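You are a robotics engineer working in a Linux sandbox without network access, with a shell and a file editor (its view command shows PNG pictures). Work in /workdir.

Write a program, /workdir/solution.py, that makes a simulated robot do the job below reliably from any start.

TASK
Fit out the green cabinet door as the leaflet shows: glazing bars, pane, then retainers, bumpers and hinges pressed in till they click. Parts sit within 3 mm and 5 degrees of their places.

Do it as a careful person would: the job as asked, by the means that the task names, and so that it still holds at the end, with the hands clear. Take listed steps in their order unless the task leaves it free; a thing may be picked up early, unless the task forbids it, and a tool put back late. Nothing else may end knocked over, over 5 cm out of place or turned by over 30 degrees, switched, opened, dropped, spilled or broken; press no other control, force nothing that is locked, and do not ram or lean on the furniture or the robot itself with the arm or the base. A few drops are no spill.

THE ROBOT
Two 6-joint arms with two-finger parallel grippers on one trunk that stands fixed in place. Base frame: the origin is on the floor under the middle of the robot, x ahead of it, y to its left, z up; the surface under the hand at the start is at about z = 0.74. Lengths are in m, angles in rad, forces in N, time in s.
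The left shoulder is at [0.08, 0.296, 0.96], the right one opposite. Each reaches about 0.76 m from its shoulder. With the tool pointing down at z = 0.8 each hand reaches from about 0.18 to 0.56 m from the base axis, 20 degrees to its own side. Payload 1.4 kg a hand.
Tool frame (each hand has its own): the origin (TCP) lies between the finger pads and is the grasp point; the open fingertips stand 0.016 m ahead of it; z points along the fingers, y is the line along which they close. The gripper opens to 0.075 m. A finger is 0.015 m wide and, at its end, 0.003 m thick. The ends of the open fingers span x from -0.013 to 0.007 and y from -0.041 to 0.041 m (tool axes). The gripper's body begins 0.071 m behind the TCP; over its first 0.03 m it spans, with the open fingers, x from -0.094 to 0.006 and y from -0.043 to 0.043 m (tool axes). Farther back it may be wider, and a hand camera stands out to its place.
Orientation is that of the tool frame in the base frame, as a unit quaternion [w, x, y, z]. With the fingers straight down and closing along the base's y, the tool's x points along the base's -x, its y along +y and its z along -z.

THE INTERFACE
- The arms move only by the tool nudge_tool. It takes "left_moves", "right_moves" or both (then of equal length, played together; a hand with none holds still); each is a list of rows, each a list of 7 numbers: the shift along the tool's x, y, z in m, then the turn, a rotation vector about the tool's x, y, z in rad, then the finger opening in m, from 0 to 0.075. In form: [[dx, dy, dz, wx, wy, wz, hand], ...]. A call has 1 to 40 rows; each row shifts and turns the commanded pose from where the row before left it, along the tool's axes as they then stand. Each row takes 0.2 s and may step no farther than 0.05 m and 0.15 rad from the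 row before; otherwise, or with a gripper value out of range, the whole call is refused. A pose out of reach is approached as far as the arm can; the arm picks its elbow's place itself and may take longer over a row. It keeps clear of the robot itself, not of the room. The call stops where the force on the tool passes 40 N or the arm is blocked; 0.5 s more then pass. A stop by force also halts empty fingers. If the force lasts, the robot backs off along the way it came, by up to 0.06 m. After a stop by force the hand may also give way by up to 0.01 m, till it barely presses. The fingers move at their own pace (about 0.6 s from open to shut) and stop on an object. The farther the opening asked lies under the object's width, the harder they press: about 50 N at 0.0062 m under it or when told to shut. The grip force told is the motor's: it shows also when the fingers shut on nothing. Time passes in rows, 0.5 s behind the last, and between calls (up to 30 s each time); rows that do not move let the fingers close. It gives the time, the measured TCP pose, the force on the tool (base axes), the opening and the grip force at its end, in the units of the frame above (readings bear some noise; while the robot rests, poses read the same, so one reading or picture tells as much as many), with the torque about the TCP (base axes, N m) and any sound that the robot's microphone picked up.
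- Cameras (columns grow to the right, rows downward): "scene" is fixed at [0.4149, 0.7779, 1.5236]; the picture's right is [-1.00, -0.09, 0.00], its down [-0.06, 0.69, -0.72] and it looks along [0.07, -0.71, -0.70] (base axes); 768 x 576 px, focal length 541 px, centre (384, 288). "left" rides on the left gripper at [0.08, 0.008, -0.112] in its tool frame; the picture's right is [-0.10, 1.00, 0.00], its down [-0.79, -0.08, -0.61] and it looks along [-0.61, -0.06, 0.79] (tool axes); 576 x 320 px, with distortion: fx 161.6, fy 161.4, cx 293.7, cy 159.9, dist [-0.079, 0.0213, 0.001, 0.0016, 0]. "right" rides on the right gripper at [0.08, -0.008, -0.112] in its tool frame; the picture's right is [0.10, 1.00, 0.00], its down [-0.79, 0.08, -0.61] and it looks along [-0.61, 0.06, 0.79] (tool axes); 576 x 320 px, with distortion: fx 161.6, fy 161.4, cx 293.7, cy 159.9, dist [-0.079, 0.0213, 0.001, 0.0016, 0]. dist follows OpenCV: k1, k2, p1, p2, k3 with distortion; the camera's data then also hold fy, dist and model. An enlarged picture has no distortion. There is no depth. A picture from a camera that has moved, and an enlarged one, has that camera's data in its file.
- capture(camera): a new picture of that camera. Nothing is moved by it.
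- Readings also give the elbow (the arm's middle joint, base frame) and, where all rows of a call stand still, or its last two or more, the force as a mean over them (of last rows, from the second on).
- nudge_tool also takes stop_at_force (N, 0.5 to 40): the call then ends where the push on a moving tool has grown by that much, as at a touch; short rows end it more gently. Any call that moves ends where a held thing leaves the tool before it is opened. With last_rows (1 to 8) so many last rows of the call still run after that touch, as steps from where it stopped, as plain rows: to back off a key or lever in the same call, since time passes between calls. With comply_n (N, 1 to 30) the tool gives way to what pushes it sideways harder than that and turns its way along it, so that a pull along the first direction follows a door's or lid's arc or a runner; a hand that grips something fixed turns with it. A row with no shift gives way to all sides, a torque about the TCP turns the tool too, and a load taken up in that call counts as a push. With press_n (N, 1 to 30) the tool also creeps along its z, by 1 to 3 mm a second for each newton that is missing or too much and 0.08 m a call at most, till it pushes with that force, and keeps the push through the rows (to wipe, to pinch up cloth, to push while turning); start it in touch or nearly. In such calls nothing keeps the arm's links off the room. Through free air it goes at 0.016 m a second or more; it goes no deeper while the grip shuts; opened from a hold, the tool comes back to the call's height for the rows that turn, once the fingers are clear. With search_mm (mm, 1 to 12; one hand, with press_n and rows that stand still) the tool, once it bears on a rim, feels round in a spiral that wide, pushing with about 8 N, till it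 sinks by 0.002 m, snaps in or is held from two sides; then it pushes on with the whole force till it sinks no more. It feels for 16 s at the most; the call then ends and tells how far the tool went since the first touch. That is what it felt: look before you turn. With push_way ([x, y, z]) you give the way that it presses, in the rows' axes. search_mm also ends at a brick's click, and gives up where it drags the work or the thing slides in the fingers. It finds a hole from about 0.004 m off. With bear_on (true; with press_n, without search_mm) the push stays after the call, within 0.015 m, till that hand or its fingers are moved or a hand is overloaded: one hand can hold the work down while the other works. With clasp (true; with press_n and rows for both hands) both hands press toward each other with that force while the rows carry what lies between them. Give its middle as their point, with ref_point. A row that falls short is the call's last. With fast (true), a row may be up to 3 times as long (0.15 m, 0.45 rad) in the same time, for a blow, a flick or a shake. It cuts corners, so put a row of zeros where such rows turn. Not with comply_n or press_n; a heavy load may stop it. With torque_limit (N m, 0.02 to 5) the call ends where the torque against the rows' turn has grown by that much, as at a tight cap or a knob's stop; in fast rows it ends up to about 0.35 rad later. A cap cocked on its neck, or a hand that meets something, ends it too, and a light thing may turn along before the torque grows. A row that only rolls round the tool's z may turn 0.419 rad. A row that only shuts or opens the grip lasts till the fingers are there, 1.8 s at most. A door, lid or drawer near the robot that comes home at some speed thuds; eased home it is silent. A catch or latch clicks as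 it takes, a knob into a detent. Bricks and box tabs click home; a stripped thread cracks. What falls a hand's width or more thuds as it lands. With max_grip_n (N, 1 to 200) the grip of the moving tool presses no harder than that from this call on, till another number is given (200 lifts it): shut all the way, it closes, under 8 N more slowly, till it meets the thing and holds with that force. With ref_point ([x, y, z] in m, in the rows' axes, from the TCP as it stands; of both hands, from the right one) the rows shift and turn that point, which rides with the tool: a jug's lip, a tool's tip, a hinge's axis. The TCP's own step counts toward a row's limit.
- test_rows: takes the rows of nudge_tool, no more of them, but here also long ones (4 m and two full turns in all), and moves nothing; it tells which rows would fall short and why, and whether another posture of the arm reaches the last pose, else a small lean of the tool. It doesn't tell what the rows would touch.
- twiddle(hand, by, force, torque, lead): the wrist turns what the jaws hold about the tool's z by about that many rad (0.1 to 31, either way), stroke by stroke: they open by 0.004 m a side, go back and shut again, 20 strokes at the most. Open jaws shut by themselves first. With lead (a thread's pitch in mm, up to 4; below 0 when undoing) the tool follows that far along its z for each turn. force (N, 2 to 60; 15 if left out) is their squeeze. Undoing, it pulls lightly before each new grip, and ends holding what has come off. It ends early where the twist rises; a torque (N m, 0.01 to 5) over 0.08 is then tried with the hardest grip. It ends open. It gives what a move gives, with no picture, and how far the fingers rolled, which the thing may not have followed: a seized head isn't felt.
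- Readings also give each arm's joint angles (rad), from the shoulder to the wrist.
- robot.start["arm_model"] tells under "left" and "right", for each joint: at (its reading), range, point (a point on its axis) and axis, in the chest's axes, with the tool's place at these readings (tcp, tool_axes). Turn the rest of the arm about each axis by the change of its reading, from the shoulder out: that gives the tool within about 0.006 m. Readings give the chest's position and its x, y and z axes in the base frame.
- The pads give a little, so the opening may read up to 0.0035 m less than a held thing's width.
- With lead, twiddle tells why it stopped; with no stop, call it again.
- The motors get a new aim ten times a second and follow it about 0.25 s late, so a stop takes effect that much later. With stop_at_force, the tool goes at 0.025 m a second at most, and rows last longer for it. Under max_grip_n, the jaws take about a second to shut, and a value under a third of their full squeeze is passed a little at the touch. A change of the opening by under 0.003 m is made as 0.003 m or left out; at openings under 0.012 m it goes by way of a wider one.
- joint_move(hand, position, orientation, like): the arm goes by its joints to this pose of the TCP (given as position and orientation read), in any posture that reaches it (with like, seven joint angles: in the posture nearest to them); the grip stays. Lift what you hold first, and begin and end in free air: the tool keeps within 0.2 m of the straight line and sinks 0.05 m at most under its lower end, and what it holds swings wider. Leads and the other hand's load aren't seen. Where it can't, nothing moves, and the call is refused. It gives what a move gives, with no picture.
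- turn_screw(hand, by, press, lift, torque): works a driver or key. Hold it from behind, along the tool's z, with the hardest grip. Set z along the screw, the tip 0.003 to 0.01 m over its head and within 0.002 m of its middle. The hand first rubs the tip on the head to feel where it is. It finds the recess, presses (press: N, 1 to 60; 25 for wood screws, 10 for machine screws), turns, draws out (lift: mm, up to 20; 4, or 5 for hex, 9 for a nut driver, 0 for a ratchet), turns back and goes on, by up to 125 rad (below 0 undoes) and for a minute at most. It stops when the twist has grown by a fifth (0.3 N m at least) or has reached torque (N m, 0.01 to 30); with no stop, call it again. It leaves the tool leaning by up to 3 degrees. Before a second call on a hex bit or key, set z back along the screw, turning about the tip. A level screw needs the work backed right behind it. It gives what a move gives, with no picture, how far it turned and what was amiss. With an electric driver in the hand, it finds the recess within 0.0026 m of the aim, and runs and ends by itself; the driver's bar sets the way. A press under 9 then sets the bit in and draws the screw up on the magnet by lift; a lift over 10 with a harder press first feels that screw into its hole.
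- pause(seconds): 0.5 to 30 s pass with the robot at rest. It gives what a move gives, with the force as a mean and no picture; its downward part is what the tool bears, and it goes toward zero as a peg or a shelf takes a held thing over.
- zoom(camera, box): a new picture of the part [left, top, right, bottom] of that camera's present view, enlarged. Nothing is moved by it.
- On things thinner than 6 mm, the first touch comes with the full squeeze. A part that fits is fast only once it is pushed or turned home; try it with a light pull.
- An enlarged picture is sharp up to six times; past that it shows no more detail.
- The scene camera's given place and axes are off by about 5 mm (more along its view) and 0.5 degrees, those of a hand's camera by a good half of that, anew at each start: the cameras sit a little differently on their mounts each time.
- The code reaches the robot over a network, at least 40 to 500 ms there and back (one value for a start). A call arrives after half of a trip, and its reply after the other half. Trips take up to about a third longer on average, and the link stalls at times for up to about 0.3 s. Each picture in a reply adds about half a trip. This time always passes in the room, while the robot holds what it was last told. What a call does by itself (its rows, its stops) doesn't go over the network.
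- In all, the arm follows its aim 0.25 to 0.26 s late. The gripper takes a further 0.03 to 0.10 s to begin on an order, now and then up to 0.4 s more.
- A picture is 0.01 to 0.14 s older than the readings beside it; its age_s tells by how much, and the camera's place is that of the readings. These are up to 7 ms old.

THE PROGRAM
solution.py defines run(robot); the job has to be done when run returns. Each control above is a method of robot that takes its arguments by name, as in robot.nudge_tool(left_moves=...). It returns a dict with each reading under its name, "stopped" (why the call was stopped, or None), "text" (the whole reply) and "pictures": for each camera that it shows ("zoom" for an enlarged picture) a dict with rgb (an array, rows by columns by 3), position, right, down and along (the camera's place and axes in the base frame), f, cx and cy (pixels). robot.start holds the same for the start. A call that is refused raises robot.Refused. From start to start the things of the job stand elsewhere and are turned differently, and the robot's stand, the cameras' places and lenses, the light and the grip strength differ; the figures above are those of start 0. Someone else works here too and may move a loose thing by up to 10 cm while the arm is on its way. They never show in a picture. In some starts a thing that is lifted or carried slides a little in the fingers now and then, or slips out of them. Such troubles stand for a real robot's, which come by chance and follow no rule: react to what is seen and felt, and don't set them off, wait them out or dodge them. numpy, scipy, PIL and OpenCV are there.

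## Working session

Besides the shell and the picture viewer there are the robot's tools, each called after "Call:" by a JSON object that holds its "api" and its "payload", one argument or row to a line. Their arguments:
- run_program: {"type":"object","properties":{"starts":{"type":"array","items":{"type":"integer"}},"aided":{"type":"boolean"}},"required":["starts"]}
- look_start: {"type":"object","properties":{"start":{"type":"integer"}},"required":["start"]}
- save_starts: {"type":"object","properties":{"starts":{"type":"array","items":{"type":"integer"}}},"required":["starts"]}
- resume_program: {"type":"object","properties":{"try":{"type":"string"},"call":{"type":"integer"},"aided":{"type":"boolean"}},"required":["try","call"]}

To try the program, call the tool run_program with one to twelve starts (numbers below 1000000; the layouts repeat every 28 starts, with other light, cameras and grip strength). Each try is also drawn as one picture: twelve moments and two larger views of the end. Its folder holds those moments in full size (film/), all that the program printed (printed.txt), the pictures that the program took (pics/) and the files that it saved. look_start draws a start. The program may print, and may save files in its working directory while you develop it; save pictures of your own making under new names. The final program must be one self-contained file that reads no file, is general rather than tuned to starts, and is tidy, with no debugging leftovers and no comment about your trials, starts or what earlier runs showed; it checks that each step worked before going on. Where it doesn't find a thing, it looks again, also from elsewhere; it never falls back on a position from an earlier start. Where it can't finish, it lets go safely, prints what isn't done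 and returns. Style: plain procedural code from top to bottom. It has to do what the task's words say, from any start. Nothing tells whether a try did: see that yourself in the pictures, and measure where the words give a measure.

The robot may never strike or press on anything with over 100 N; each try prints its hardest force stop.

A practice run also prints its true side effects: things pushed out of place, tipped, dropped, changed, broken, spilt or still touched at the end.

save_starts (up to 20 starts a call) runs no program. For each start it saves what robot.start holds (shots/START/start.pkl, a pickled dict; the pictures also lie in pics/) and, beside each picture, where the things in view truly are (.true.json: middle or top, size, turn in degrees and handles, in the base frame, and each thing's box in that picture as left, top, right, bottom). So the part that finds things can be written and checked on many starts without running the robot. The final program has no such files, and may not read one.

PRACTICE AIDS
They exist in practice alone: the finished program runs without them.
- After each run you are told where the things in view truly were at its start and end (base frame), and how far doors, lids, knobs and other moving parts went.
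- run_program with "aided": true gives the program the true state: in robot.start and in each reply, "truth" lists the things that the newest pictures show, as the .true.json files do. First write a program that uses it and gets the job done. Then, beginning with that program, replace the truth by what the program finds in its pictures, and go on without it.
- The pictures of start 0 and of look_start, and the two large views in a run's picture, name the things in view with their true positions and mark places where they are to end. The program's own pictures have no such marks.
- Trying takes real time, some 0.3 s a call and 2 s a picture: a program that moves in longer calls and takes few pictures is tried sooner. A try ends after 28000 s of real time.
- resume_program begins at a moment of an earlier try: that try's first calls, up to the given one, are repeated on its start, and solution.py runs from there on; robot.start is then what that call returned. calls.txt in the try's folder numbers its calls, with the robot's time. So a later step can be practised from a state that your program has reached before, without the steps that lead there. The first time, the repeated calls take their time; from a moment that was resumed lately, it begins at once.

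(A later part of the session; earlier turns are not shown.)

```bash
cd /workdir; cat src/a_math.py src/b_shapes.py src/c_arm.py
```

```text
import cv2
import numpy as np
from scipy.spatial import ConvexHull
from scipy.spatial.transform import Rotation

MM = 1e-3
UP = np.array([0.0, 0.0, 1.0])


# ---------------------------------------------------------------- poses

def unit(vector):
    return vector / (np.linalg.norm(vector) + 1e-12)


def rot(vector):
    return cv2.Rodrigues(np.array(vector, float))[0]


def rotvec(R):
    return Rotation.from_matrix(R).as_rotvec()


def pose(R, p):
    T = np.eye(4)
    T[:3, :3], T[:3, 3] = R, p
    return T


def flat(x, y, z, yaw=0.0):
    return pose(rot([0, 0, yaw]), [x, y, z])


def inv(T):
    return pose(T[:3, :3].T, -T[:3, :3].T @ T[:3, 3])


def apply(T, points):
    return np.asarray(points) @ T[:3, :3].T + T[:3, 3]


def raised(T, height):
    return flat(0, 0, height) @ T


def yaw_of(T):
    return np.arctan2(T[1, 0], T[0, 0])


def lean_of(T):
    return np.arccos(np.clip(T[2, 2], -1, 1))


def moved(T, step):
    """T after a shift and a turn along its own axes."""
    return T @ pose(rot(step[3:]), step[:3])


def between(A, B):
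    """The step, along A's axes, that takes A to B."""
    D = inv(A) @ B
    return np.r_[D[:3, 3], rotvec(D[:3, :3])]


def shifted(T, step):
    """T after a shift and a turn along the base's axes."""
    return pose(rot(step[3:]) @ T[:3, :3], T[:3, 3] + step[:3])


def gap(A, B):
    """The step, along the base's axes, that takes A to B."""
    return np.r_[B[:3, 3] - A[:3, 3], rotvec(B[:3, :3] @ A[:3, :3].T)]


def spread_about(point, spreads):
    """The covariance of a step whose turn is about a point other than the origin."""
    lever = np.eye(6)
    lever[:3, 3:] = np.cross(point, np.eye(3)).T
    return lever @ np.diag(np.square(spreads)) @ lever.T


def from_axes(axes, position):
    U, _, V = np.linalg.svd(np.array(axes, float).T)
    return pose(U @ V, position)


class Trouble(Exception):
    """A step did not work."""


# ---------------------------------------------------------------- shapes, in mm

WOOD, GREEN, DARK, HOLE, WHITE, GREY, METAL, BLUE, GLASS, HAND, VAGUE = range(11)
# How each surface looks beside the table top: the coolness of its hue, its log brightness and their spreads.
LOOKS = np.array([[0, -0.1, 0.15, 0.35], [1.25, -0.6, 0.3, 0.45], [1.1, -1.5, 0.6, 0.45], [0.1, -0.6, 0.3, 0.6],
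                  [0.75, 0.15, 0.2, 0.45], [1.0, -0.5, 0.2, 0.4], [0.85, 0.2, 0.2, 0.4], [2.4, -0.5, 0.5, 0.5],
                  [0.6, -0.1, 0.25, 0.4]])
SIDE_LOOK = {GREEN: DARK}


def box(x, y, z, look):
    low, high = np.sort(np.array([x, y, z], float) * MM).T
    corners = np.array([[a, b, c] for a in (low[0], high[0]) for b in (low[1], high[1]) for c in (low[2], high[2])])
    lines = [(corners[i], corners[i | k]) for i in range(8) for k in (1, 2, 4) if not i & k]
    planes = np.c_[np.r_[np.eye(3), -np.eye(3)], np.r_[-high, low]]
    return dict(planes=planes, lines=lines, corners=corners, look=look)


def cylinder(x, y, radius, z, look):
    solid = box((x - radius, x + radius), (y - radius, y + radius), z, look)
    return dict(solid, planes=solid['planes'][[2, 5]], lines=[], round=np.array([x, y, radius, *z]) * MM)


def hull(points, look):
    points = np.array(points, float) * MM
    return dict(planes=np.unique(ConvexHull(points).equations.round(7), axis=0), lines=[], corners=points, look=look)


def gripper_shape(opening):
    shape = [box((-100, 10), (-52, 52), (-200, -62), HAND)]
    for s in (1, -1):
        cuts = [[(x, s * (opening / MM / 2 + y), z) for x in xs for y in ys] for z, xs, ys in
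                ((17, (-4, 7.8), (-0.6, 3.5)), (-8, (-20, 8), (-0.6, 8.5)), (-66, (-92, 9), (-0.6, 35)))]
        shape += [hull(cuts[0] + cuts[1], HAND), hull(cuts[1] + cuts[2], HAND)]
    return shape


# The door's frame is the frame of all places: its origin lies on the table under the door's middle,
# x points to the hinge side and y along the door.
TOP, LEDGE, NOTCH = 22, 17, 5
SHORT_BARS = [-41, 41]
RETAINER_HOLES = [(0, -137), (87, 0), (0, 137), (-87, 0)]
BUMPER_HOLES = [(-105, -155), (-105, 155)]
CUPS = [(107.4, -110), (107.4, 110)]


def door_shape():
    shape = []
    for s in (1, -1):
        shape += [box((s * 80, s * 130), (-180, 180), (0.8, TOP), GREEN), box((-130, 130), (s * 130, s * 180), (0.8, TOP), GREEN),
                  box((s * 72, s * 80), (-130, 130), (0.8, NOTCH), GREEN), box((-80, 80), (s * 122, s * 130), (0.8, NOTCH), GREEN)]
        shape += [box((s * 72, s * 80), y, (0.8, LEDGE), GREEN) for y in ((-130, -48.6), (-33.4, 33.4), (48.6, 130))]
        shape += [box(x, (s * 122, s * 130), (0.8, LEDGE), GREEN) for x in ((-80, -7.6), (7.6, 80))]
        shape += [box((s * 90, s * 145), (t * 140, t * 195), (0, 14), VAGUE) for t in (1, -1)]
    face = (TOP, TOP + 0.01)
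    shape += [cylinder(x, y, 3.25, face, HOLE) for x, y in RETAINER_HOLES + BUMPER_HOLES]
    for x, y in CUPS:
        shape += [cylinder(x, y, 17.55, face, HOLE)] + [cylinder(x - 9.5, y + d, 4.05, face, HOLE) for d in (24.5, -24.5)]
    return shape


DOOR = door_shape()
BAR = (-6.85, 6.85)  # what shows of a bar's width between its bevels
LONG_BAR = [box((-128, 128), BAR, (0, 6), GREEN)] + [
    box(x, BAR, (1.5, 12), GREEN) for x in ((-129.5, -48.6), (-33.4, 33.4), (48.6, 129.5))]
SHORT_BAR = [box((-79.5, 79.5), BAR, (6, 12), GREEN)] + [
    box((s * 7.6, s * x), BAR, (z, 12), GREEN) for s in (1, -1) for x, z in ((78, 0), (79.5, 1.5))]
PANE = [box((-129, 129), (-79, 79), (0, 4), GLASS), box((-24, 24), (-30, 30), (4, 4.4), BLUE),
        box((-24, 24), (-1.5, 1.5), (4, 34), BLUE)]
STEM = [(3, 0.9), (2.1, 0)]
RETAINER = [cylinder(0, 0, r, (z, 10), WHITE) for r, z in STEM] + [
    cylinder(0, 0, r, (10, z), WHITE) for r, z in ((12.5, 12.7), (7, 23.7), (6.2, 24.9))]
BUMPER = [cylinder(0, 0, r, (z, 11.7), GREY) for r, z in STEM] + [
    cylinder(0, 0, r, (11.7, z), GREY) for r, z in ((8, 20.9), (7.2, 22))]
HINGE = [cylinder(0, 0, 17.2, (0, 12), VAGUE), box((-18.9, 2.1), (-32.4, 32.4), (12, 13.5), METAL),
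         cylinder(0, 0, 18.2, (12, 13.5), METAL), box((-5, 8), (-6, 6), (13, 26), VAGUE),
         box((-2, 12), (-8, 8), (24, 79.5), VAGUE)] + [cylinder(-9.5, y, 3.8, (1.6, 12), WHITE) for y in (24.5, -24.5)]
BLOCK_TOP = [cylinder(0, 0, 22, (0, 9.9), WOOD)]


# ---------------------------------------------------------------- the arms

JOINTS = [0, 1, 3, 4, 5, 6]
DEAD_BAND = np.array([4.5, 14.5, 9.5, 10.5, 9.5, 8.5]) * 1e-3 # rad that an aim leads its joint before friction gives
BACKLASH = np.array([3.3, 0, 0, 0, 1.3, 1.3]) * 1e-3      # rad, each way
STIFFNESS = np.array([80.0, 80, 80, 10, 10, 10])          # N m a rad
OPEN = 0.075
TABLE = 0.74
FINGERTIP = np.array([6, 0, 15.5]) * MM                 # the fingers' lowest corner when the tool leans
# What the readings get wrong: the base's pose, joint offsets, joint scales, sag and the tool's place.
ERROR_SPREAD = np.r_[0.05, 0.05, 0.008, 0.003, 0.003, 0.15, np.full(6, 0.05), np.full(6, 0.008),
                     0.01, 0.015, 0.01, 0.005, np.full(3, 0.002)]


def make_hand(robot, name):
    model = robot.start['arm_model'][name]
    chest = np.array(robot.start['chest position'])
    axes = np.array(model['axis'])[JOINTS]
    home = from_axes(model['tool_axes'], model['tcp'] + chest)
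    at = np.array(model['at'])[JOINTS]
    lens = robot.start['pictures'][name]
    hand = dict(robot=robot, name=name, side=1 if name == 'left' else -1, at=at, home=home, lens=lens,
                limits=np.array(model['range'])[JOINTS], points=np.array(model['point'])[JOINTS] + chest,
                axes=axes / np.linalg.norm(axes, axis=1)[:, None],
                mount=inv(home) @ from_axes([lens['right'], lens['down'], lens['along']], lens['position']),
                aim=at, aim_pose=home, q=at, slack=np.zeros(6), grip=OPEN, clicks=0, gain=np.ones(3),
                base=flat(0, 0, -TABLE), errors=np.zeros(len(ERROR_SPREAD)), sightings=[], fix=np.zeros(6),
                held=None, adrift=False)
    take_reading(hand, robot.start)
    return hand


def chain(hand, q):
    """The tool's pose in the base frame, and a point on each joint's axis with that axis."""
    T, points, axes = np.eye(4), [], []
    for point, axis, angle in zip(hand['points'], hand['axes'], q - hand['at']):
        points.append(apply(T, point))
        axes.append(T[:3, :3] @ axis)
        R = rot(axis * angle)
        T = T @ pose(R, point - R @ point)
    return T @ hand['home'], np.array(points), np.array(axes)


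def jacobian(hand, q, point=(0, 0, 0), frame=np.eye(4)):
    T, points, axes = chain(hand, q)
    return np.vstack([frame[:3, :3] @ np.cross(axes, apply(T, point) - points).T, frame[:3, :3] @ axes.T])


def true_angles(hand, q, errors):
    T, points, axes = chain(hand, q)
    lever = np.cross(apply(T, [-0.044, 0, -0.12]) - points, -UP)
    load = (lever * axes).sum(1)[1:5] / [0.3, 0.3, 0.12, 0.12]
    return q + errors[6:12] + errors[12:18] * (q - hand['at']) + np.r_[0, errors[18:22] * load, 0]


def modelled(hand, q, errors):
    """Where the tool is in the door's frame when its links stand at the read angles q."""
    base = moved(hand['base'], errors[:6])
    return base @ chain(hand, true_angles(hand, q, errors))[0] @ flat(*errors[22:])


def tool_at(hand, q):
    return shifted(modelled(hand, q, hand['errors']), hand['fix'])


def links(hand):
    return hand['q'] + hand['slack']


def tool(hand):
    return tool_at(hand, links(hand))


def camera(hand):
    return tool(hand) @ hand['mount']


def true_jacobian(hand, q, point=(0, 0, 0)):
    return jacobian(hand, true_angles(hand, q, hand['errors']), point, moved(hand['base'], hand['errors'][:6]))


def calibrate(hand):
    """Fit the arm's errors to all poses in which its camera has seen the door."""
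    weight = 1 / np.array([0.001, 0.001, 0.001, 0.004, 0.004, 0.004])

    def misses(errors):
        seen = [gap(modelled(hand, q, errors), T) * weight for q, T in hand['sightings']]
        return np.concatenate(seen + [errors / ERROR_SPREAD])

    for _ in range(2):
        errors = hand['errors']
        miss = misses(errors)
        J = np.array([misses(errors + step) - miss for step in np.eye(len(errors)) * 1e-5]).T / 1e-5
        hand['errors'] = errors - np.linalg.lstsq(J, miss, rcond=None)[0]


def solve(hand, goal, q=None):
    """The read angles that put the tool at the goal, or None if the arm cannot get there."""
    q = (hand['q'] if q is None else q).copy()
    low, high = hand['limits'][:, 0] + 0.04, hand['limits'][:, 1] - 0.01
    low[2] = 0.42
    for _ in range(40):
        miss = gap(tool_at(hand, q), goal)
        if np.abs(miss).max() < 2e-5:
            return q
        J = true_jacobian(hand, q)
        step = np.linalg.solve(J.T @ J + 1e-5 * np.eye(6), J.T @ miss)
        q = np.clip(q + step * min(1, 0.4 / np.abs(step).max()), low, high)
    return None


def leaning(point, yaw, tilt):
    """The tool with its fingertips at a point, facing along yaw and leaning back from upright by tilt."""
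    R = rot([0, 0, yaw]) @ rot([0, -tilt, 0]) @ np.diag([-1.0, 1, -1])
    return pose(R, point - R @ FINGERTIP)


def from_base(hand, x, y, z, yaw, tilt):
    """A tool pose given in the robot's base frame, with y and yaw (degrees) to the hand's own side."""
    base = moved(hand['base'], hand['errors'][:6])
    return base @ leaning(np.array([x, hand['side'] * y, z]), hand['side'] * np.radians(yaw), np.radians(tilt))


def outward(hand, point):
    """The yaw of the line from the arm's foot to a point."""
    foot = apply(moved(hand['base'], hand['errors'][:6]), hand['points'][0])
    return np.arctan2(point[1] - foot[1], point[0] - foot[0])


def take_reading(hand, reply):
    """Merge the read angles and the finer read position into one set of joint angles."""
    name = hand['name']
    q = np.array(reply[name + '_joint angles'])[JOINTS]
    read = pose(Rotation.from_quat(np.roll(reply[name + '_orientation'], -1)).as_matrix(), reply[name + '_position'])
    weight = np.array([6, 6, 6, 0.8, 0.8, 0.8])
    J = jacobian(hand, q) * weight[:, None]
    q = q + np.linalg.solve(J.T @ J + np.eye(6), J.T @ (gap(chain(hand, q)[0], read) * weight))
    hand['slack'] = np.clip(hand['slack'] - (q - hand['q']), -BACKLASH, BACKLASH)
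    hand['clicks'] += 'snap' in reply['text'] or 'click' in reply['text']
    hand.update(q=q, width=reply[name + '_grip_width'], force=np.array(reply[name + '_wrist_force']))
    note_reply(hand, reply)  #D


def play(hand, aims, **options):
    """Send the motors through these joint aims. False if the robot stopped or fell short on the way."""
    rows = []
    for aim in aims:
        start = hand['aim_pose']
        way = gap(start, chain(hand, aim)[0])
        count = int(max(np.linalg.norm(way[:3]) / 0.045, np.linalg.norm(way[3:]) / 0.14)) + 1
        for k in range(1, count + 1):
            following = shifted(start, way * k / count)
            rows.append([*between(hand['aim_pose'], following).tolist(), float(hand['grip'])])
            hand['aim_pose'] = following
        hand['aim'] = aim
    for first in range(0, len(rows), 40):
        reply = hand['robot'].nudge_tool(**{hand['name'] + '_moves': rows[first:first + 40]}, **options)
        take_reading(hand, reply)
        if reply['stopped'] or 'out of reach' in reply['text']:
            hand.update(aim=hand['q'], aim_pose=chain(hand, hand['q'])[0], adrift=True)
            return False
    return True


def reach(hand, goal, q=None):
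    q = solve(hand, goal, q)
    if q is None:
        raise Trouble('a pose is out of reach')
    return q


def follow(hand, path, load=0.0):
    """Run through joint angles, leading each joint by its friction and by the load it is to bear."""
    aims, lead, previous = [], hand['aim'] - hand['q'], links(hand)
    for q in path:
        moving = np.abs(q - previous) > 0.0003
        lead = np.where(moving, np.sign(q - previous) * (DEAD_BAND + BACKLASH), np.clip(lead, -0.6 * DEAD_BAND, 0.6 * DEAD_BAND))
        aims.append(q + lead - np.where(moving, 0, hand['slack']) + load)
        previous = q
    return play(hand, aims)


def load_for(hand, point, force, torque=(0, 0, 0)):
    """How far the aims must lead the soft joints for a point of the tool to push with this force."""
    return true_jacobian(hand, hand['q'], point).T @ np.r_[force, torque] / STIFFNESS


def eased(count):
    return (1 - np.cos(np.pi * np.arange(1, count + 1) / count)) / 2


def reset_aim(hand):
    """Stops and changes of grip can shift the motors' aim, so give it anew. The hand must be in free air."""
    T = chain(hand, hand['q'])[0]
    hand.update(aim=hand['q'], aim_pose=T, adrift=False)
    take_reading(hand, hand['robot'].joint_move(hand=hand['name'], position=T[:3, 3].tolist(), like=np.insert(hand['q'], 2, 0).tolist(),
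                                                orientation=np.roll(Rotation.from_matrix(T[:3, :3]).as_quat(), 1).tolist()))


def travel(hand, goal):
    """Go to a far pose by the joints."""
    if hand['adrift']:
        reset_aim(hand)
    hand['fix'] = np.zeros(6)
    start, end = links(hand), reach(hand, goal)
    count = int(max(np.abs(end - start).max() / 0.075, np.linalg.norm(gap(tool(hand), goal)[:3]) / 0.025)) + 2
    follow(hand, [start + (end - start) * k for k in eased(count)])
    log('  travel lead', (hand['aim'] - hand['q']) * 1e3) if (np.abs(hand['aim'] - hand['q']) > 2.5 * DEAD_BAND).any() else None  #D


def glide(hand, goal, step=0.012):
    """Go to a near pose in a straight line."""
    start, path = tool(hand), [links(hand)]
    way = gap(start, goal)
    for k in eased(int(max(np.linalg.norm(way[:3]) / step, np.linalg.norm(way[3:]) / 0.06)) + 2):
        path.append(reach(hand, shifted(start, way * k), path[-1]))
    follow(hand, path[1:])


def rise(hand, height):
    """Go up, and toward the robot as far as the arm's reach demands."""
    start = tool(hand)
    back = flat(0, 0, 0, outward(hand, start[:3, 3]))[:3, 0]
    for distance in (0, 0.01, 0.025, 0.05, 0.08):
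        goal = flat(*(height * UP - distance * back)) @ start
        if solve(hand, goal) is not None:
            return glide(hand, goal, height / 4)
    raise Trouble('the %s hand cannot rise' % hand['name'])


def fine_angles(hand, goal, point):
    """Angles that put a point of the tool where the goal has it, leaving the two coarsest joints as they stand."""
    q, coarse, fine = reach(hand, goal), [0, 2], [1, 3, 4, 5]
    J = true_jacobian(hand, q, point) * np.array([1, 1, 1, 0.03, 0.03, 0.1])[:, None]
    change = np.zeros(6)
    change[coarse] = (links(hand) - q)[coarse]
    change[fine] = np.linalg.lstsq(J[:, fine], -J @ change, rcond=None)[0]
    return q + change


def come_down(hand, goal, point, above, below):
    """Line the tool up over the goal and lower it steadily. Friction allows no small steps, so all have a run-up."""
    if np.linalg.norm(gap(tool(hand), raised(goal, above))[:2]) > 0.003:
        glide(hand, raised(goal, above))
    for _ in range(3):
        q = fine_angles(hand, goal, point)
        off = np.abs(q - links(hand)) > np.array([np.inf] * 4 + [0.002, 0.003])
        if off.any():
            back = np.where(off, q - DEAD_BAND - 0.02, hand['q'])
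            play(hand, [back, back, np.where(off, q + DEAD_BAND + BACKLASH, hand['q'])])
    high, low = (np.r_[fine_angles(hand, raised(goal, height), point)[:4], links(hand)[4:]] for height in (above + 0.004, -below))
    count = int((above + below) / 0.002) + 3
    follow(hand, [high] + [high + (low - high) * k / count for k in range(count + 1)])


def set_grip(hand, opening):
    hand.update(grip=opening, adrift=True)
    play(hand, [hand['q']])
```

```bash
cd /workdir; cat src/d_see.py src/e_look.py
```

```text
# ---------------------------------------------------------------- matching shapes to pictures

WOOD_RGB = np.array([175.0, 130.0, 78.0])


def project(picture, points):
    return points[..., :2] / np.maximum(points[..., 2:], 1e-3) * picture['f'] + picture['centre']


def rays(picture, pixels):
    return np.c_[(pixels - picture['centre']) / picture['f'], np.ones(len(pixels))]


def appearance(rgb):
    level = np.log(rgb + 6)
    return np.stack([1 - (level[..., 0] - level[..., 2]) / 0.77, level[..., 1] - np.log(136)], -1)


def entry(solid, eye, directions):
    """How far along each ray it enters the convex solid."""
    planes = solid['planes']
    rate = planes[:, :3] @ directions.T
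    rate[rate == 0] = 1e-12
    t = -(planes[:, :3] @ eye + planes[:, 3])[:, None] / rate
    near, far = np.where(rate < 0, t, 0).max(0), np.where(rate > 0, t, np.inf).min(0)
    if 'round' in solid:
        off = eye[:2] - solid['round'][:2]
        a, b = directions[:, 0] ** 2 + directions[:, 1] ** 2 + 1e-12, directions[:, :2] @ off
        root = np.sqrt(np.maximum(b * b - a * (off @ off - solid['round'][2] ** 2), 0))
        near, far = np.maximum(near, (-b - root) / a), np.minimum(far, (-b + root) / a)
    return np.where((near < far) & (near > 0), near, np.inf)


def cast(bodies, directions):
    """Depth and look of what each ray meets. A body is a shape and its pose before the camera."""
    depth, look = np.full(len(directions), np.inf), np.full(len(directions), WOOD)
    for shape, T in bodies:
        eye, local = inv(T)[:3, 3], directions @ T[:3, :3]
        for solid in shape:
            t = entry(solid, eye, local)
            hit = np.flatnonzero(t < depth)
            on_top = eye[2] + t[hit] * local[hit, 2] > solid['corners'][-1, 2] - 2e-5
            if solid['look'] == GREEN:
                # A painted side that is seen at a glancing angle mirrors what lies behind it.
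                face = (solid['planes'] @ np.c_[eye + t[hit, None] * local[hit], np.ones(len(hit))].T).argmax(0)
                shows = on_top | (np.abs(local[hit, face % 3]) > 0.1 * np.linalg.norm(local[hit], axis=1))
                hit, on_top = hit[shows], on_top[shows]
            look[hit] = np.where(on_top, solid['look'], SIDE_LOOK.get(solid['look'], solid['look']))
            depth[hit] = t[hit]
    return depth, look


def outline(shape, eye):
    """Points along all edges of a shape, and the edges' directions there."""
    points, tangents = [], []
    for solid in shape:
        lines = list(solid['lines'])
        if 'round' in solid:
            x, y, r, low, high = solid['round']
            a = np.linspace(0, 2 * np.pi, int(2 * np.pi * r / (0.5 * MM)), endpoint=False)
            for z in (low, high):
                points.append(np.c_[x + r * np.cos(a), y + r * np.sin(a), np.full(len(a), z)])
                tangents.append(np.c_[-np.sin(a), np.cos(a), 0 * a])
            toward = np.arctan2(eye[1] - y, eye[0] - x)
            aside = np.arccos(min(1, r / np.hypot(eye[0] - x, eye[1] - y)))
            for b in (toward - aside, toward + aside):
                lines.append([np.array([x + r * np.cos(b), y + r * np.sin(b), z]) for z in (low, high)])
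        for p, q in lines:
            count = int(np.linalg.norm(q - p) / (0.7 * MM)) + 1
            points.append(p + np.outer((np.arange(count) + 0.5) / count, q - p))
            tangents.append(np.tile((q - p) / np.linalg.norm(q - p), (count, 1)))
    return np.vstack(points), np.vstack(tangents)


def visible_edges(picture, shape, T, others):
    """The edge points that show in the picture: point, pixel, normal and the looks on both sides."""
    points, tangents = outline(shape, inv(T)[:3, 3])
    seen = apply(T, points)
    pixels = project(picture, seen)
    size = np.array(picture['rgb'].shape[1::-1])
    keep = (seen[:, 2] > 0.02) & (pixels > 6).all(1) & (pixels < size - 7).all(1)
    points, seen, pixels = points[keep], seen[keep], pixels[keep]
    along = project(picture, seen + 1e-5 * tangents[keep] @ T[:3, :3].T) - pixels
    along /= np.linalg.norm(along, axis=1)[:, None] + 1e-12
    bodies = [(shape, T)] + others
    cells = np.c_[pixels // 4, seen[:, 2] // 0.003, np.arctan2(along[:, 1], along[:, 0]) % np.pi // 0.5]
    keep = np.unique(cells @ [1, 1e3, 1e6, 1e9], return_index=True)[1]
    keep = keep[cast(bodies, rays(picture, pixels[keep]))[0] > seen[keep, 2] - 0.7 * MM]
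    points, pixels, normals = points[keep], pixels[keep], along[keep, ::-1] * [1, -1]
    look = cast(bodies, rays(picture, np.vstack([pixels + k * normals for k in (-2.5, -0.15, 0.15, 2.5)])))[1].reshape(4, -1)
    keep = (look[0] == look[1]) & (look[2] == look[3]) & (look[1] != look[2]) & (look < HAND).all(0)
    return points[keep], pixels[keep], normals[keep], look[1, keep], look[2, keep]


def find_edges(picture, pixels, normals, inner, outer, reach):
    """How far along its normal each edge really lies, and whether it was found at all."""
    s = np.arange(-reach - 3, reach + 3.01, 0.5)
    profile = 0
    for k in (-1.2, 0, 1.2):
        at = ((pixels + k * normals[:, ::-1] * [1, -1])[:, None] + s[:, None] * normals[:, None]).astype(np.float32)
        profile = profile + cv2.remap(picture['rgb'], at[..., 0], at[..., 1], cv2.INTER_CUBIC, borderMode=cv2.BORDER_REPLICATE) / 3
    profile = np.maximum(profile, 0)
    looks = appearance(profile)
    before, after = looks[:, :-10], looks[:, 10:]
    inner, outer = LOOKS[inner][:, None], LOOKS[outer][:, None]
    wanted = (outer - inner)[..., :2]
    telling = wanted / (outer ** 2 + inner ** 2)[..., 2:]
    step = ((after - before) * telling).sum(2) / (wanted * telling).sum(2)
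    unlike = (((after - outer[..., :2]) / outer[..., 2:]) ** 2 + ((before - inner[..., :2]) / inner[..., 2:]) ** 2).sum(2) / 6
    change = profile[:, 8:] - profile[:, :-8]
    slope = ((profile[:, 6:-2] + profile[:, 5:-3] - profile[:, 3:-5] - profile[:, 2:-6]) * change).sum(2)
    slope /= np.linalg.norm(change, axis=2) + 1
    middle = slope[:, 1:-1]
    peak = (middle >= slope[:, :-2]) & (middle > slope[:, 2:]) & (middle > 6) & (step > 0.25)
    score = peak * np.minimum(step, 1) * np.sqrt(np.abs(middle)) / (1 + unlike) / (1 + 0.5 * (s[5:-5] / reach) ** 2)
    i, j = np.arange(len(pixels)), score.argmax(1) + 1
    a, b, c = slope[i, j - 1], slope[i, j], slope[i, j + 1]
    return s[j + 4] + 0.25 * (c - a) / np.maximum(2 * b - a - c, 1e-6), score.max(1) > 0


def match(pictures, shape, guess, spread, others, reaches, riders=(), start=None):
    """Fit a shape's pose before the camera to its edges in pictures taken from one place.

    spread is the guess's uncertainty along the shape's axes, others are bodies that stay put and riders
    bodies that move with it. Gives the pose, its information matrix and the share of edges that agree.
    """
    T = guess if start is None else start
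    prior = np.diag(1 / np.square(spread)) if np.ndim(spread) == 1 else np.linalg.inv(spread)
    for reach in reaches:
        found, expected = [np.zeros((0, 7))], 0
        for picture in pictures:
            around = list(others) + [(rider, T @ place) for rider, place in riders]
            points, pixels, normals, inner, outer = visible_edges(picture, shape, T, around)
            if len(points):
                offset, ok = find_edges(picture, pixels, normals, inner, outer, reach)
                edges = pixels + offset[:, None] * normals
                picture['dbg'][id(shape)] = (pixels, edges, ok)  #D
                slack = np.maximum(1, picture['f'] * 0.22 * MM / apply(T, points)[:, 2:])
                found.append(np.c_[points, rays(picture, edges)[:, :2], normals * picture['f'] / slack][ok])
                expected += len(points)
        points, edges, normals = np.split(np.vstack(found), [3, 5], axis=1)
        if len(points) < 6:
            return dict(pose=T, info=prior, share=0.0, count=0)
        for scale in np.geomspace(reach, max(reach / 6, 0.6), 8):
            seen = apply(T, points)
            miss = ((edges - seen[:, :2] / seen[:, 2:]) * normals).sum(1)
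            pull = np.c_[normals, -(normals * seen[:, :2]).sum(1) / seen[:, 2]] / seen[:, 2:] @ T[:3, :3]
            J = np.c_[pull, np.cross(points, pull)]
            weight = 1 / (1 + (miss / scale) ** 2) ** 2 / max(scale, 1.5) ** 2
            info = J.T @ (J * weight[:, None]) + prior
            T = moved(T, np.linalg.solve(info, J.T @ (weight * miss) + prior @ between(T, guess)))
    count = int((np.abs(miss) < 1.5).sum())
    return dict(pose=T, info=info, share=count / expected, count=count)


def surface_map(picture, kind):
    """1 where a pixel has the colour of that kind of surface."""
    rgb = cv2.GaussianBlur(picture['rgb'], (0, 0), 0.7)
    cool, bright = np.moveaxis(appearance(rgb), -1, 0)
    green = np.log((rgb[..., 1] + 6) / (rgb[..., 0] + 6))
    masks = {GREEN: (cool > 0.6) & (cool < 2) & (bright < -0.4) & (green > 0.1),
             BLUE: (cool > 1.9) & (rgb[..., 2] > 1.2 * rgb[..., 1]),
             WHITE: (cool > 0.55) & (cool < 1.3) & (bright > 0.05),
             GREY: (cool > 0.7) & (cool < 1.6) & (bright > -0.9) & (bright < 0.2) & (green < 0.14),
             METAL: (cool > 0.5) & (cool < 1.4) & (bright > -0.5)}
    return masks[kind].astype(np.float32)


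def candidates(picture, camera, shape, kind, level, yaws, hidden, cell, count):
    """Likely poses of a shape that stands on the table, from a top view of its colour at one level."""
    half = int(0.5 / cell)
    ground = (np.mgrid[-half:half + 1, -half:half + 1].T * cell).reshape(-1, 2)
    ahead = camera[:2, 2] / np.linalg.norm(camera[:2, 2])
    ground = ground + camera[:2, 3] + 0.2 * ahead
    pixels = project(picture, apply(inv(camera), np.c_[ground, np.full(len(ground), level)]))
    pixels = pixels.reshape(2 * half + 1, -1, 2).astype(np.float32)
    evidence = 2 * surface_map(picture, kind) - 1
    height, width = evidence.shape
    coarse = np.mgrid[1:width:4, 1:height:4].T
    covered = np.isfinite(cast(hidden, rays(picture, coarse.reshape(-1, 2)))[0]).reshape(coarse.shape[:2])
    evidence[cv2.resize(covered.astype(np.uint8), (width, height), interpolation=cv2.INTER_NEAREST) > 0] = 0
    top_view = cv2.remap(evidence, pixels[..., 0], pixels[..., 1], cv2.INTER_LINEAR)
    solids = [s for s in shape if s['look'] == kind and s['corners'][-1, 2] > 0.005 * (kind != BLUE)]
    radius = int(max(np.linalg.norm(s['corners'][:, :2], axis=1).max() for s in solids) / cell) + 7
    grid = (np.mgrid[-radius:radius + 1, -radius:radius + 1].T * cell).reshape(-1, 2)
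    best, best_yaw = np.full(top_view.shape, -1.0), np.zeros(top_view.shape)
    for yaw in yaws:
        local = np.c_[grid @ rot([0, 0, yaw])[:2, :2], np.full(len(grid), -1e3)]
        inside = np.isfinite(cast([(solids, flat(0, 0, -1e3))], local)[0]).reshape(2 * radius + 1, -1)
        distance = cv2.distanceTransform((~inside).astype(np.uint8), cv2.DIST_L2, 3)
        rim = (distance > 2) & (distance < 6)
        score = cv2.filter2D(top_view, -1, (inside / inside.sum() - rim / rim.sum()).astype(np.float32) / 2)
        best_yaw[score > best], best = yaw, np.maximum(best, score)
    found = []
    while len(found) < count and best.max() > 0.3:
        row, column = np.unravel_index(best.argmax(), best.shape)
        found.append((flat(*ground[row * (2 * half + 1) + column], 0, best_yaw[row, column]), best.max()))
        cv2.circle(best, (int(column), int(row)), 12, -1, -1)
    return found


# ---------------------------------------------------------------- looking

def snap(hand, window):
    """An enlarged picture of a window of the hand's camera, balanced on the table's colour."""
    shot = hand['robot'].zoom(camera=hand['name'], box=[float(k) for k in window])['pictures']['zoom']
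    sample = shot['rgb'][::4, ::4].reshape(-1, 3) + 1.0
    wood = sample[(sample[:, 0] > 1.5 * sample[:, 2]) & (sample[:, 0] > sample[:, 1]) & (sample[:, 0] > 70)]
    if len(wood) > 0.15 * len(sample):
        hand['gain'] = WOOD_RGB / np.median(wood, axis=0)
    picture = dict(rgb=(shot['rgb'] * hand['gain']).astype(np.float32), f=shot['f'],
                   centre=np.array([shot['cx'], shot['cy']]) - 0.5)
    note_picture(hand, picture, shot)  #D
    return picture


def whole_view(hand):
    height, width = hand['lens']['rgb'].shape[:2]
    return snap(hand, [0, 0, width, height])


def close_up(hand, points, margin):
    """A picture of just these points of the door's frame, with a margin in pixels."""
    lens = hand['lens']
    size = np.array(lens['rgb'].shape[1::-1])
    seen = apply(inv(camera(hand)), np.atleast_2d(points))
    seen[:, 2] = np.maximum(seen[:, 2], np.maximum(0.02, np.linalg.norm(seen[:, :2], axis=1) / 2.2))
    K = np.array([[lens['f'], 0, lens['cx']], [0, lens['fy'], lens['cy']], [0, 0, 1]])
    pixels = cv2.projectPoints(seen, np.zeros(3), np.zeros(3), K, np.array(lens['dist'], float))[0][:, 0]
    low, high = np.clip(pixels.min(0) - margin, 0, size), np.clip(pixels.max(0) + margin, 0, size)
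    half = size / 2 * np.clip(((high - low) / size).max(), 1 / 6, 1)
    middle = np.clip((low + high) / 2, half, size - half)
    return snap(hand, np.clip(np.r_[middle - half, middle + half], 0, np.r_[size, size]))


def own_bodies(hand):
    """The gripper and what it holds, as its camera sees them."""
    T = inv(hand['mount'])
    held = hand['held']
    return [(gripper_shape(hand['width']), T)] + ([(held['kind']['shape'], T @ held['pose'])] if held else [])


def sight_door(hand, fitted, pictures, spread=(0.004, 0.015), reaches=(10, 5, 3, 2), learn=False):
    """Correct the hand's idea of its pose by the door in these pictures."""
    view = camera(hand)
    covariance = spread_about(view[:3, 3], np.repeat(spread, 3))
    fit = match(pictures, DOOR, inv(view), covariance, own_bodies(hand), reaches, riders=fitted)
    seen = inv(fit['pose']) @ inv(hand['mount'])
    log('  door', round(fit['share'], 2), fit['count'], gap(tool(hand), seen) * 1e3)  #D
    if fit['share'] < 0.45 or fit['count'] < 80:
        return False
    if learn:
        hand['sightings'].append((links(hand), seen))
        calibrate(hand)
    hand['fix'] = gap(modelled(hand, links(hand), hand['errors']), seen)
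    return True


def fingertip_pixels(pictures):
    """The two fingertips, which stay dark in all pictures while the room behind them changes."""
    first = pictures[0]
    brightest = 0
    for picture in pictures:
        shift = np.c_[np.eye(2), first['centre'] - picture['centre']]
        brightest = np.maximum(brightest, cv2.warpAffine(picture['rgb'][..., 0], shift, first['rgb'].shape[1::-1],
                                                         borderMode=cv2.BORDER_REPLICATE))
    brightest = cv2.GaussianBlur(brightest, (0, 0), 0.8)
    dark = brightest < (np.percentile(brightest, 4) + np.median(brightest)) / 2
    labels = cv2.connectedComponents(cv2.morphologyEx(dark.astype(np.uint8), cv2.MORPH_OPEN, np.ones((3, 3))))[1]
    touching = np.bincount(labels[-3], minlength=3)
    tips = []
    for label in np.argsort(-touching[1:])[:2] + 1:
        rows, columns = np.nonzero(labels == label)
        if touching[label] < 20:
            return None
        tips.append([columns[rows < rows.min() + 4].mean(), rows.min() - 0.5])
    return np.array(sorted(tips))


def place_camera(hand, pictures):
    """Find the camera's true place on the gripper from where it sees the open fingertips."""
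    tips = fingertip_pixels(pictures)
    if tips is None:
        return False
    directions = rays(pictures[0], tips) @ hand['mount'][:3, :3].T
    across = [np.eye(3) - np.outer(d, d) / (d @ d) for d in directions]
    ends = [FINGERTIP + [0, s * (hand['width'] / 2 + 1.3 * MM), 0] for s in (-1, 1)]
    place = np.linalg.solve(sum(across), sum(A @ end for A, end in zip(across, ends)))
    log('mount', tips.ravel(), (place - hand['mount'][:3, 3]) @ hand['mount'][:3, :3] * 1e3, [round(float(np.linalg.norm(A @ (end - place))) * 1e3, 2) for A, end in zip(across, ends)])  #D
    if np.linalg.norm(place - hand['mount'][:3, 3]) > 0.04 or np.linalg.norm(across[0] @ (ends[0] - place)) > 0.001:
        return False
    change = flat(*(hand['mount'][:3, 3] - place))
    hand['mount'] = pose(hand['mount'][:3, :3], place)
    hand['sightings'] = [(q, T @ change) for q, T in hand['sightings']]
    return True


def find_door(hand):
    """Look for the door from above and make its frame the hand's frame."""
    for view in ((0.40, 0.06, 1.0, -30, 12), (0.36, 0.10, 0.96, -20, 20), (0.42, 0.2, 1.0, -50, 20), (0.40, 0.3, 1.0, 0, 15)):
        travel(hand, from_base(hand, *view))
        picture, eye, fits = whole_view(hand), camera(hand), []
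        for place, _ in candidates(picture, eye, DOOR, GREEN, TOP * MM, np.radians(range(0, 180, 12)), own_bodies(hand), 0.005, 2):
            for turn in (0, np.pi):
                guess = inv(eye) @ place @ flat(0, 0, 0, turn)
                fits.append(match([picture], DOOR, guess, [0.04] * 3 + [0.12] * 3, own_bodies(hand), (20, 12, 8, 5, 3, 2)))
        log('door fits', [(round(f['share'], 2), f['count']) for f in fits])  #D
        fit = max(fits, key=lambda f: f['count'], default=None)
        if fit and fit['share'] > 0.6 and fit['count'] > 200:
            door = eye @ fit['pose']
            hand['base'] = inv(flat(door[0, 3], door[1, 3], 0, yaw_of(door))) @ hand['base']
            hand['sightings'].append((links(hand), inv(fit['pose']) @ inv(hand['mount'])))
            calibrate(hand)
            return
    raise Trouble('the door was not found')


def get_bearings(hand):
    """Find the door, then learn the arm's errors and its camera's place from several views of it."""
    find_door(hand)
    views = ((0.40, 0.08, 0.88, -25, 12), (0.47, 0.06, 0.88, -75, 30), (0.43, 0.03, 0.86, 0, 33),
             (0.50, 0.02, 0.88, -35, 47), (0.40, 0.14, 0.92, -50, 35))
    fingers, placed = [], False
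    for k, view in enumerate(views + views):
        if k >= len(views) and placed and len(hand['sightings']) >= 4:
            break
        travel(hand, from_base(hand, *view))
        pictures = [whole_view(hand)]
        if sight_door(hand, [], pictures, (0.015, 0.05), (16, 10, 6, 3)):
            pictures.append(close_up(hand, [[x, y, 0.02] for x in (-0.02, 0.13) for y in (-0.12, 0.12)], 0))
            sight_door(hand, [], pictures, reaches=(4, 3, 2), learn=True)
        if not placed:
            x, y = hand['lens']['cx'], hand['lens']['cy']
            fingers.append(snap(hand, [x - 90, y - 62, x + 90, y + 38]))
            placed = len(fingers) >= 4 and place_camera(hand, fingers)
    if not placed or len(hand['sightings']) < 4:
        raise Trouble('the %s hand could not get its bearings' % hand['name'])
    calibrate(hand)
    log('errors', hand['errors'] * 1e3, 'door in base', inv(moved(hand['base'], hand['errors'][:6]))[:3, 3] * 1e3)  #D
    for q, T in hand['sightings']: log('  res', gap(modelled(hand, q, hand['errors']), T) * 1e3)  #D


def park(hand):
    travel(hand, from_base(hand, 0.32, 0.42, 0.98, 25, 10))
```

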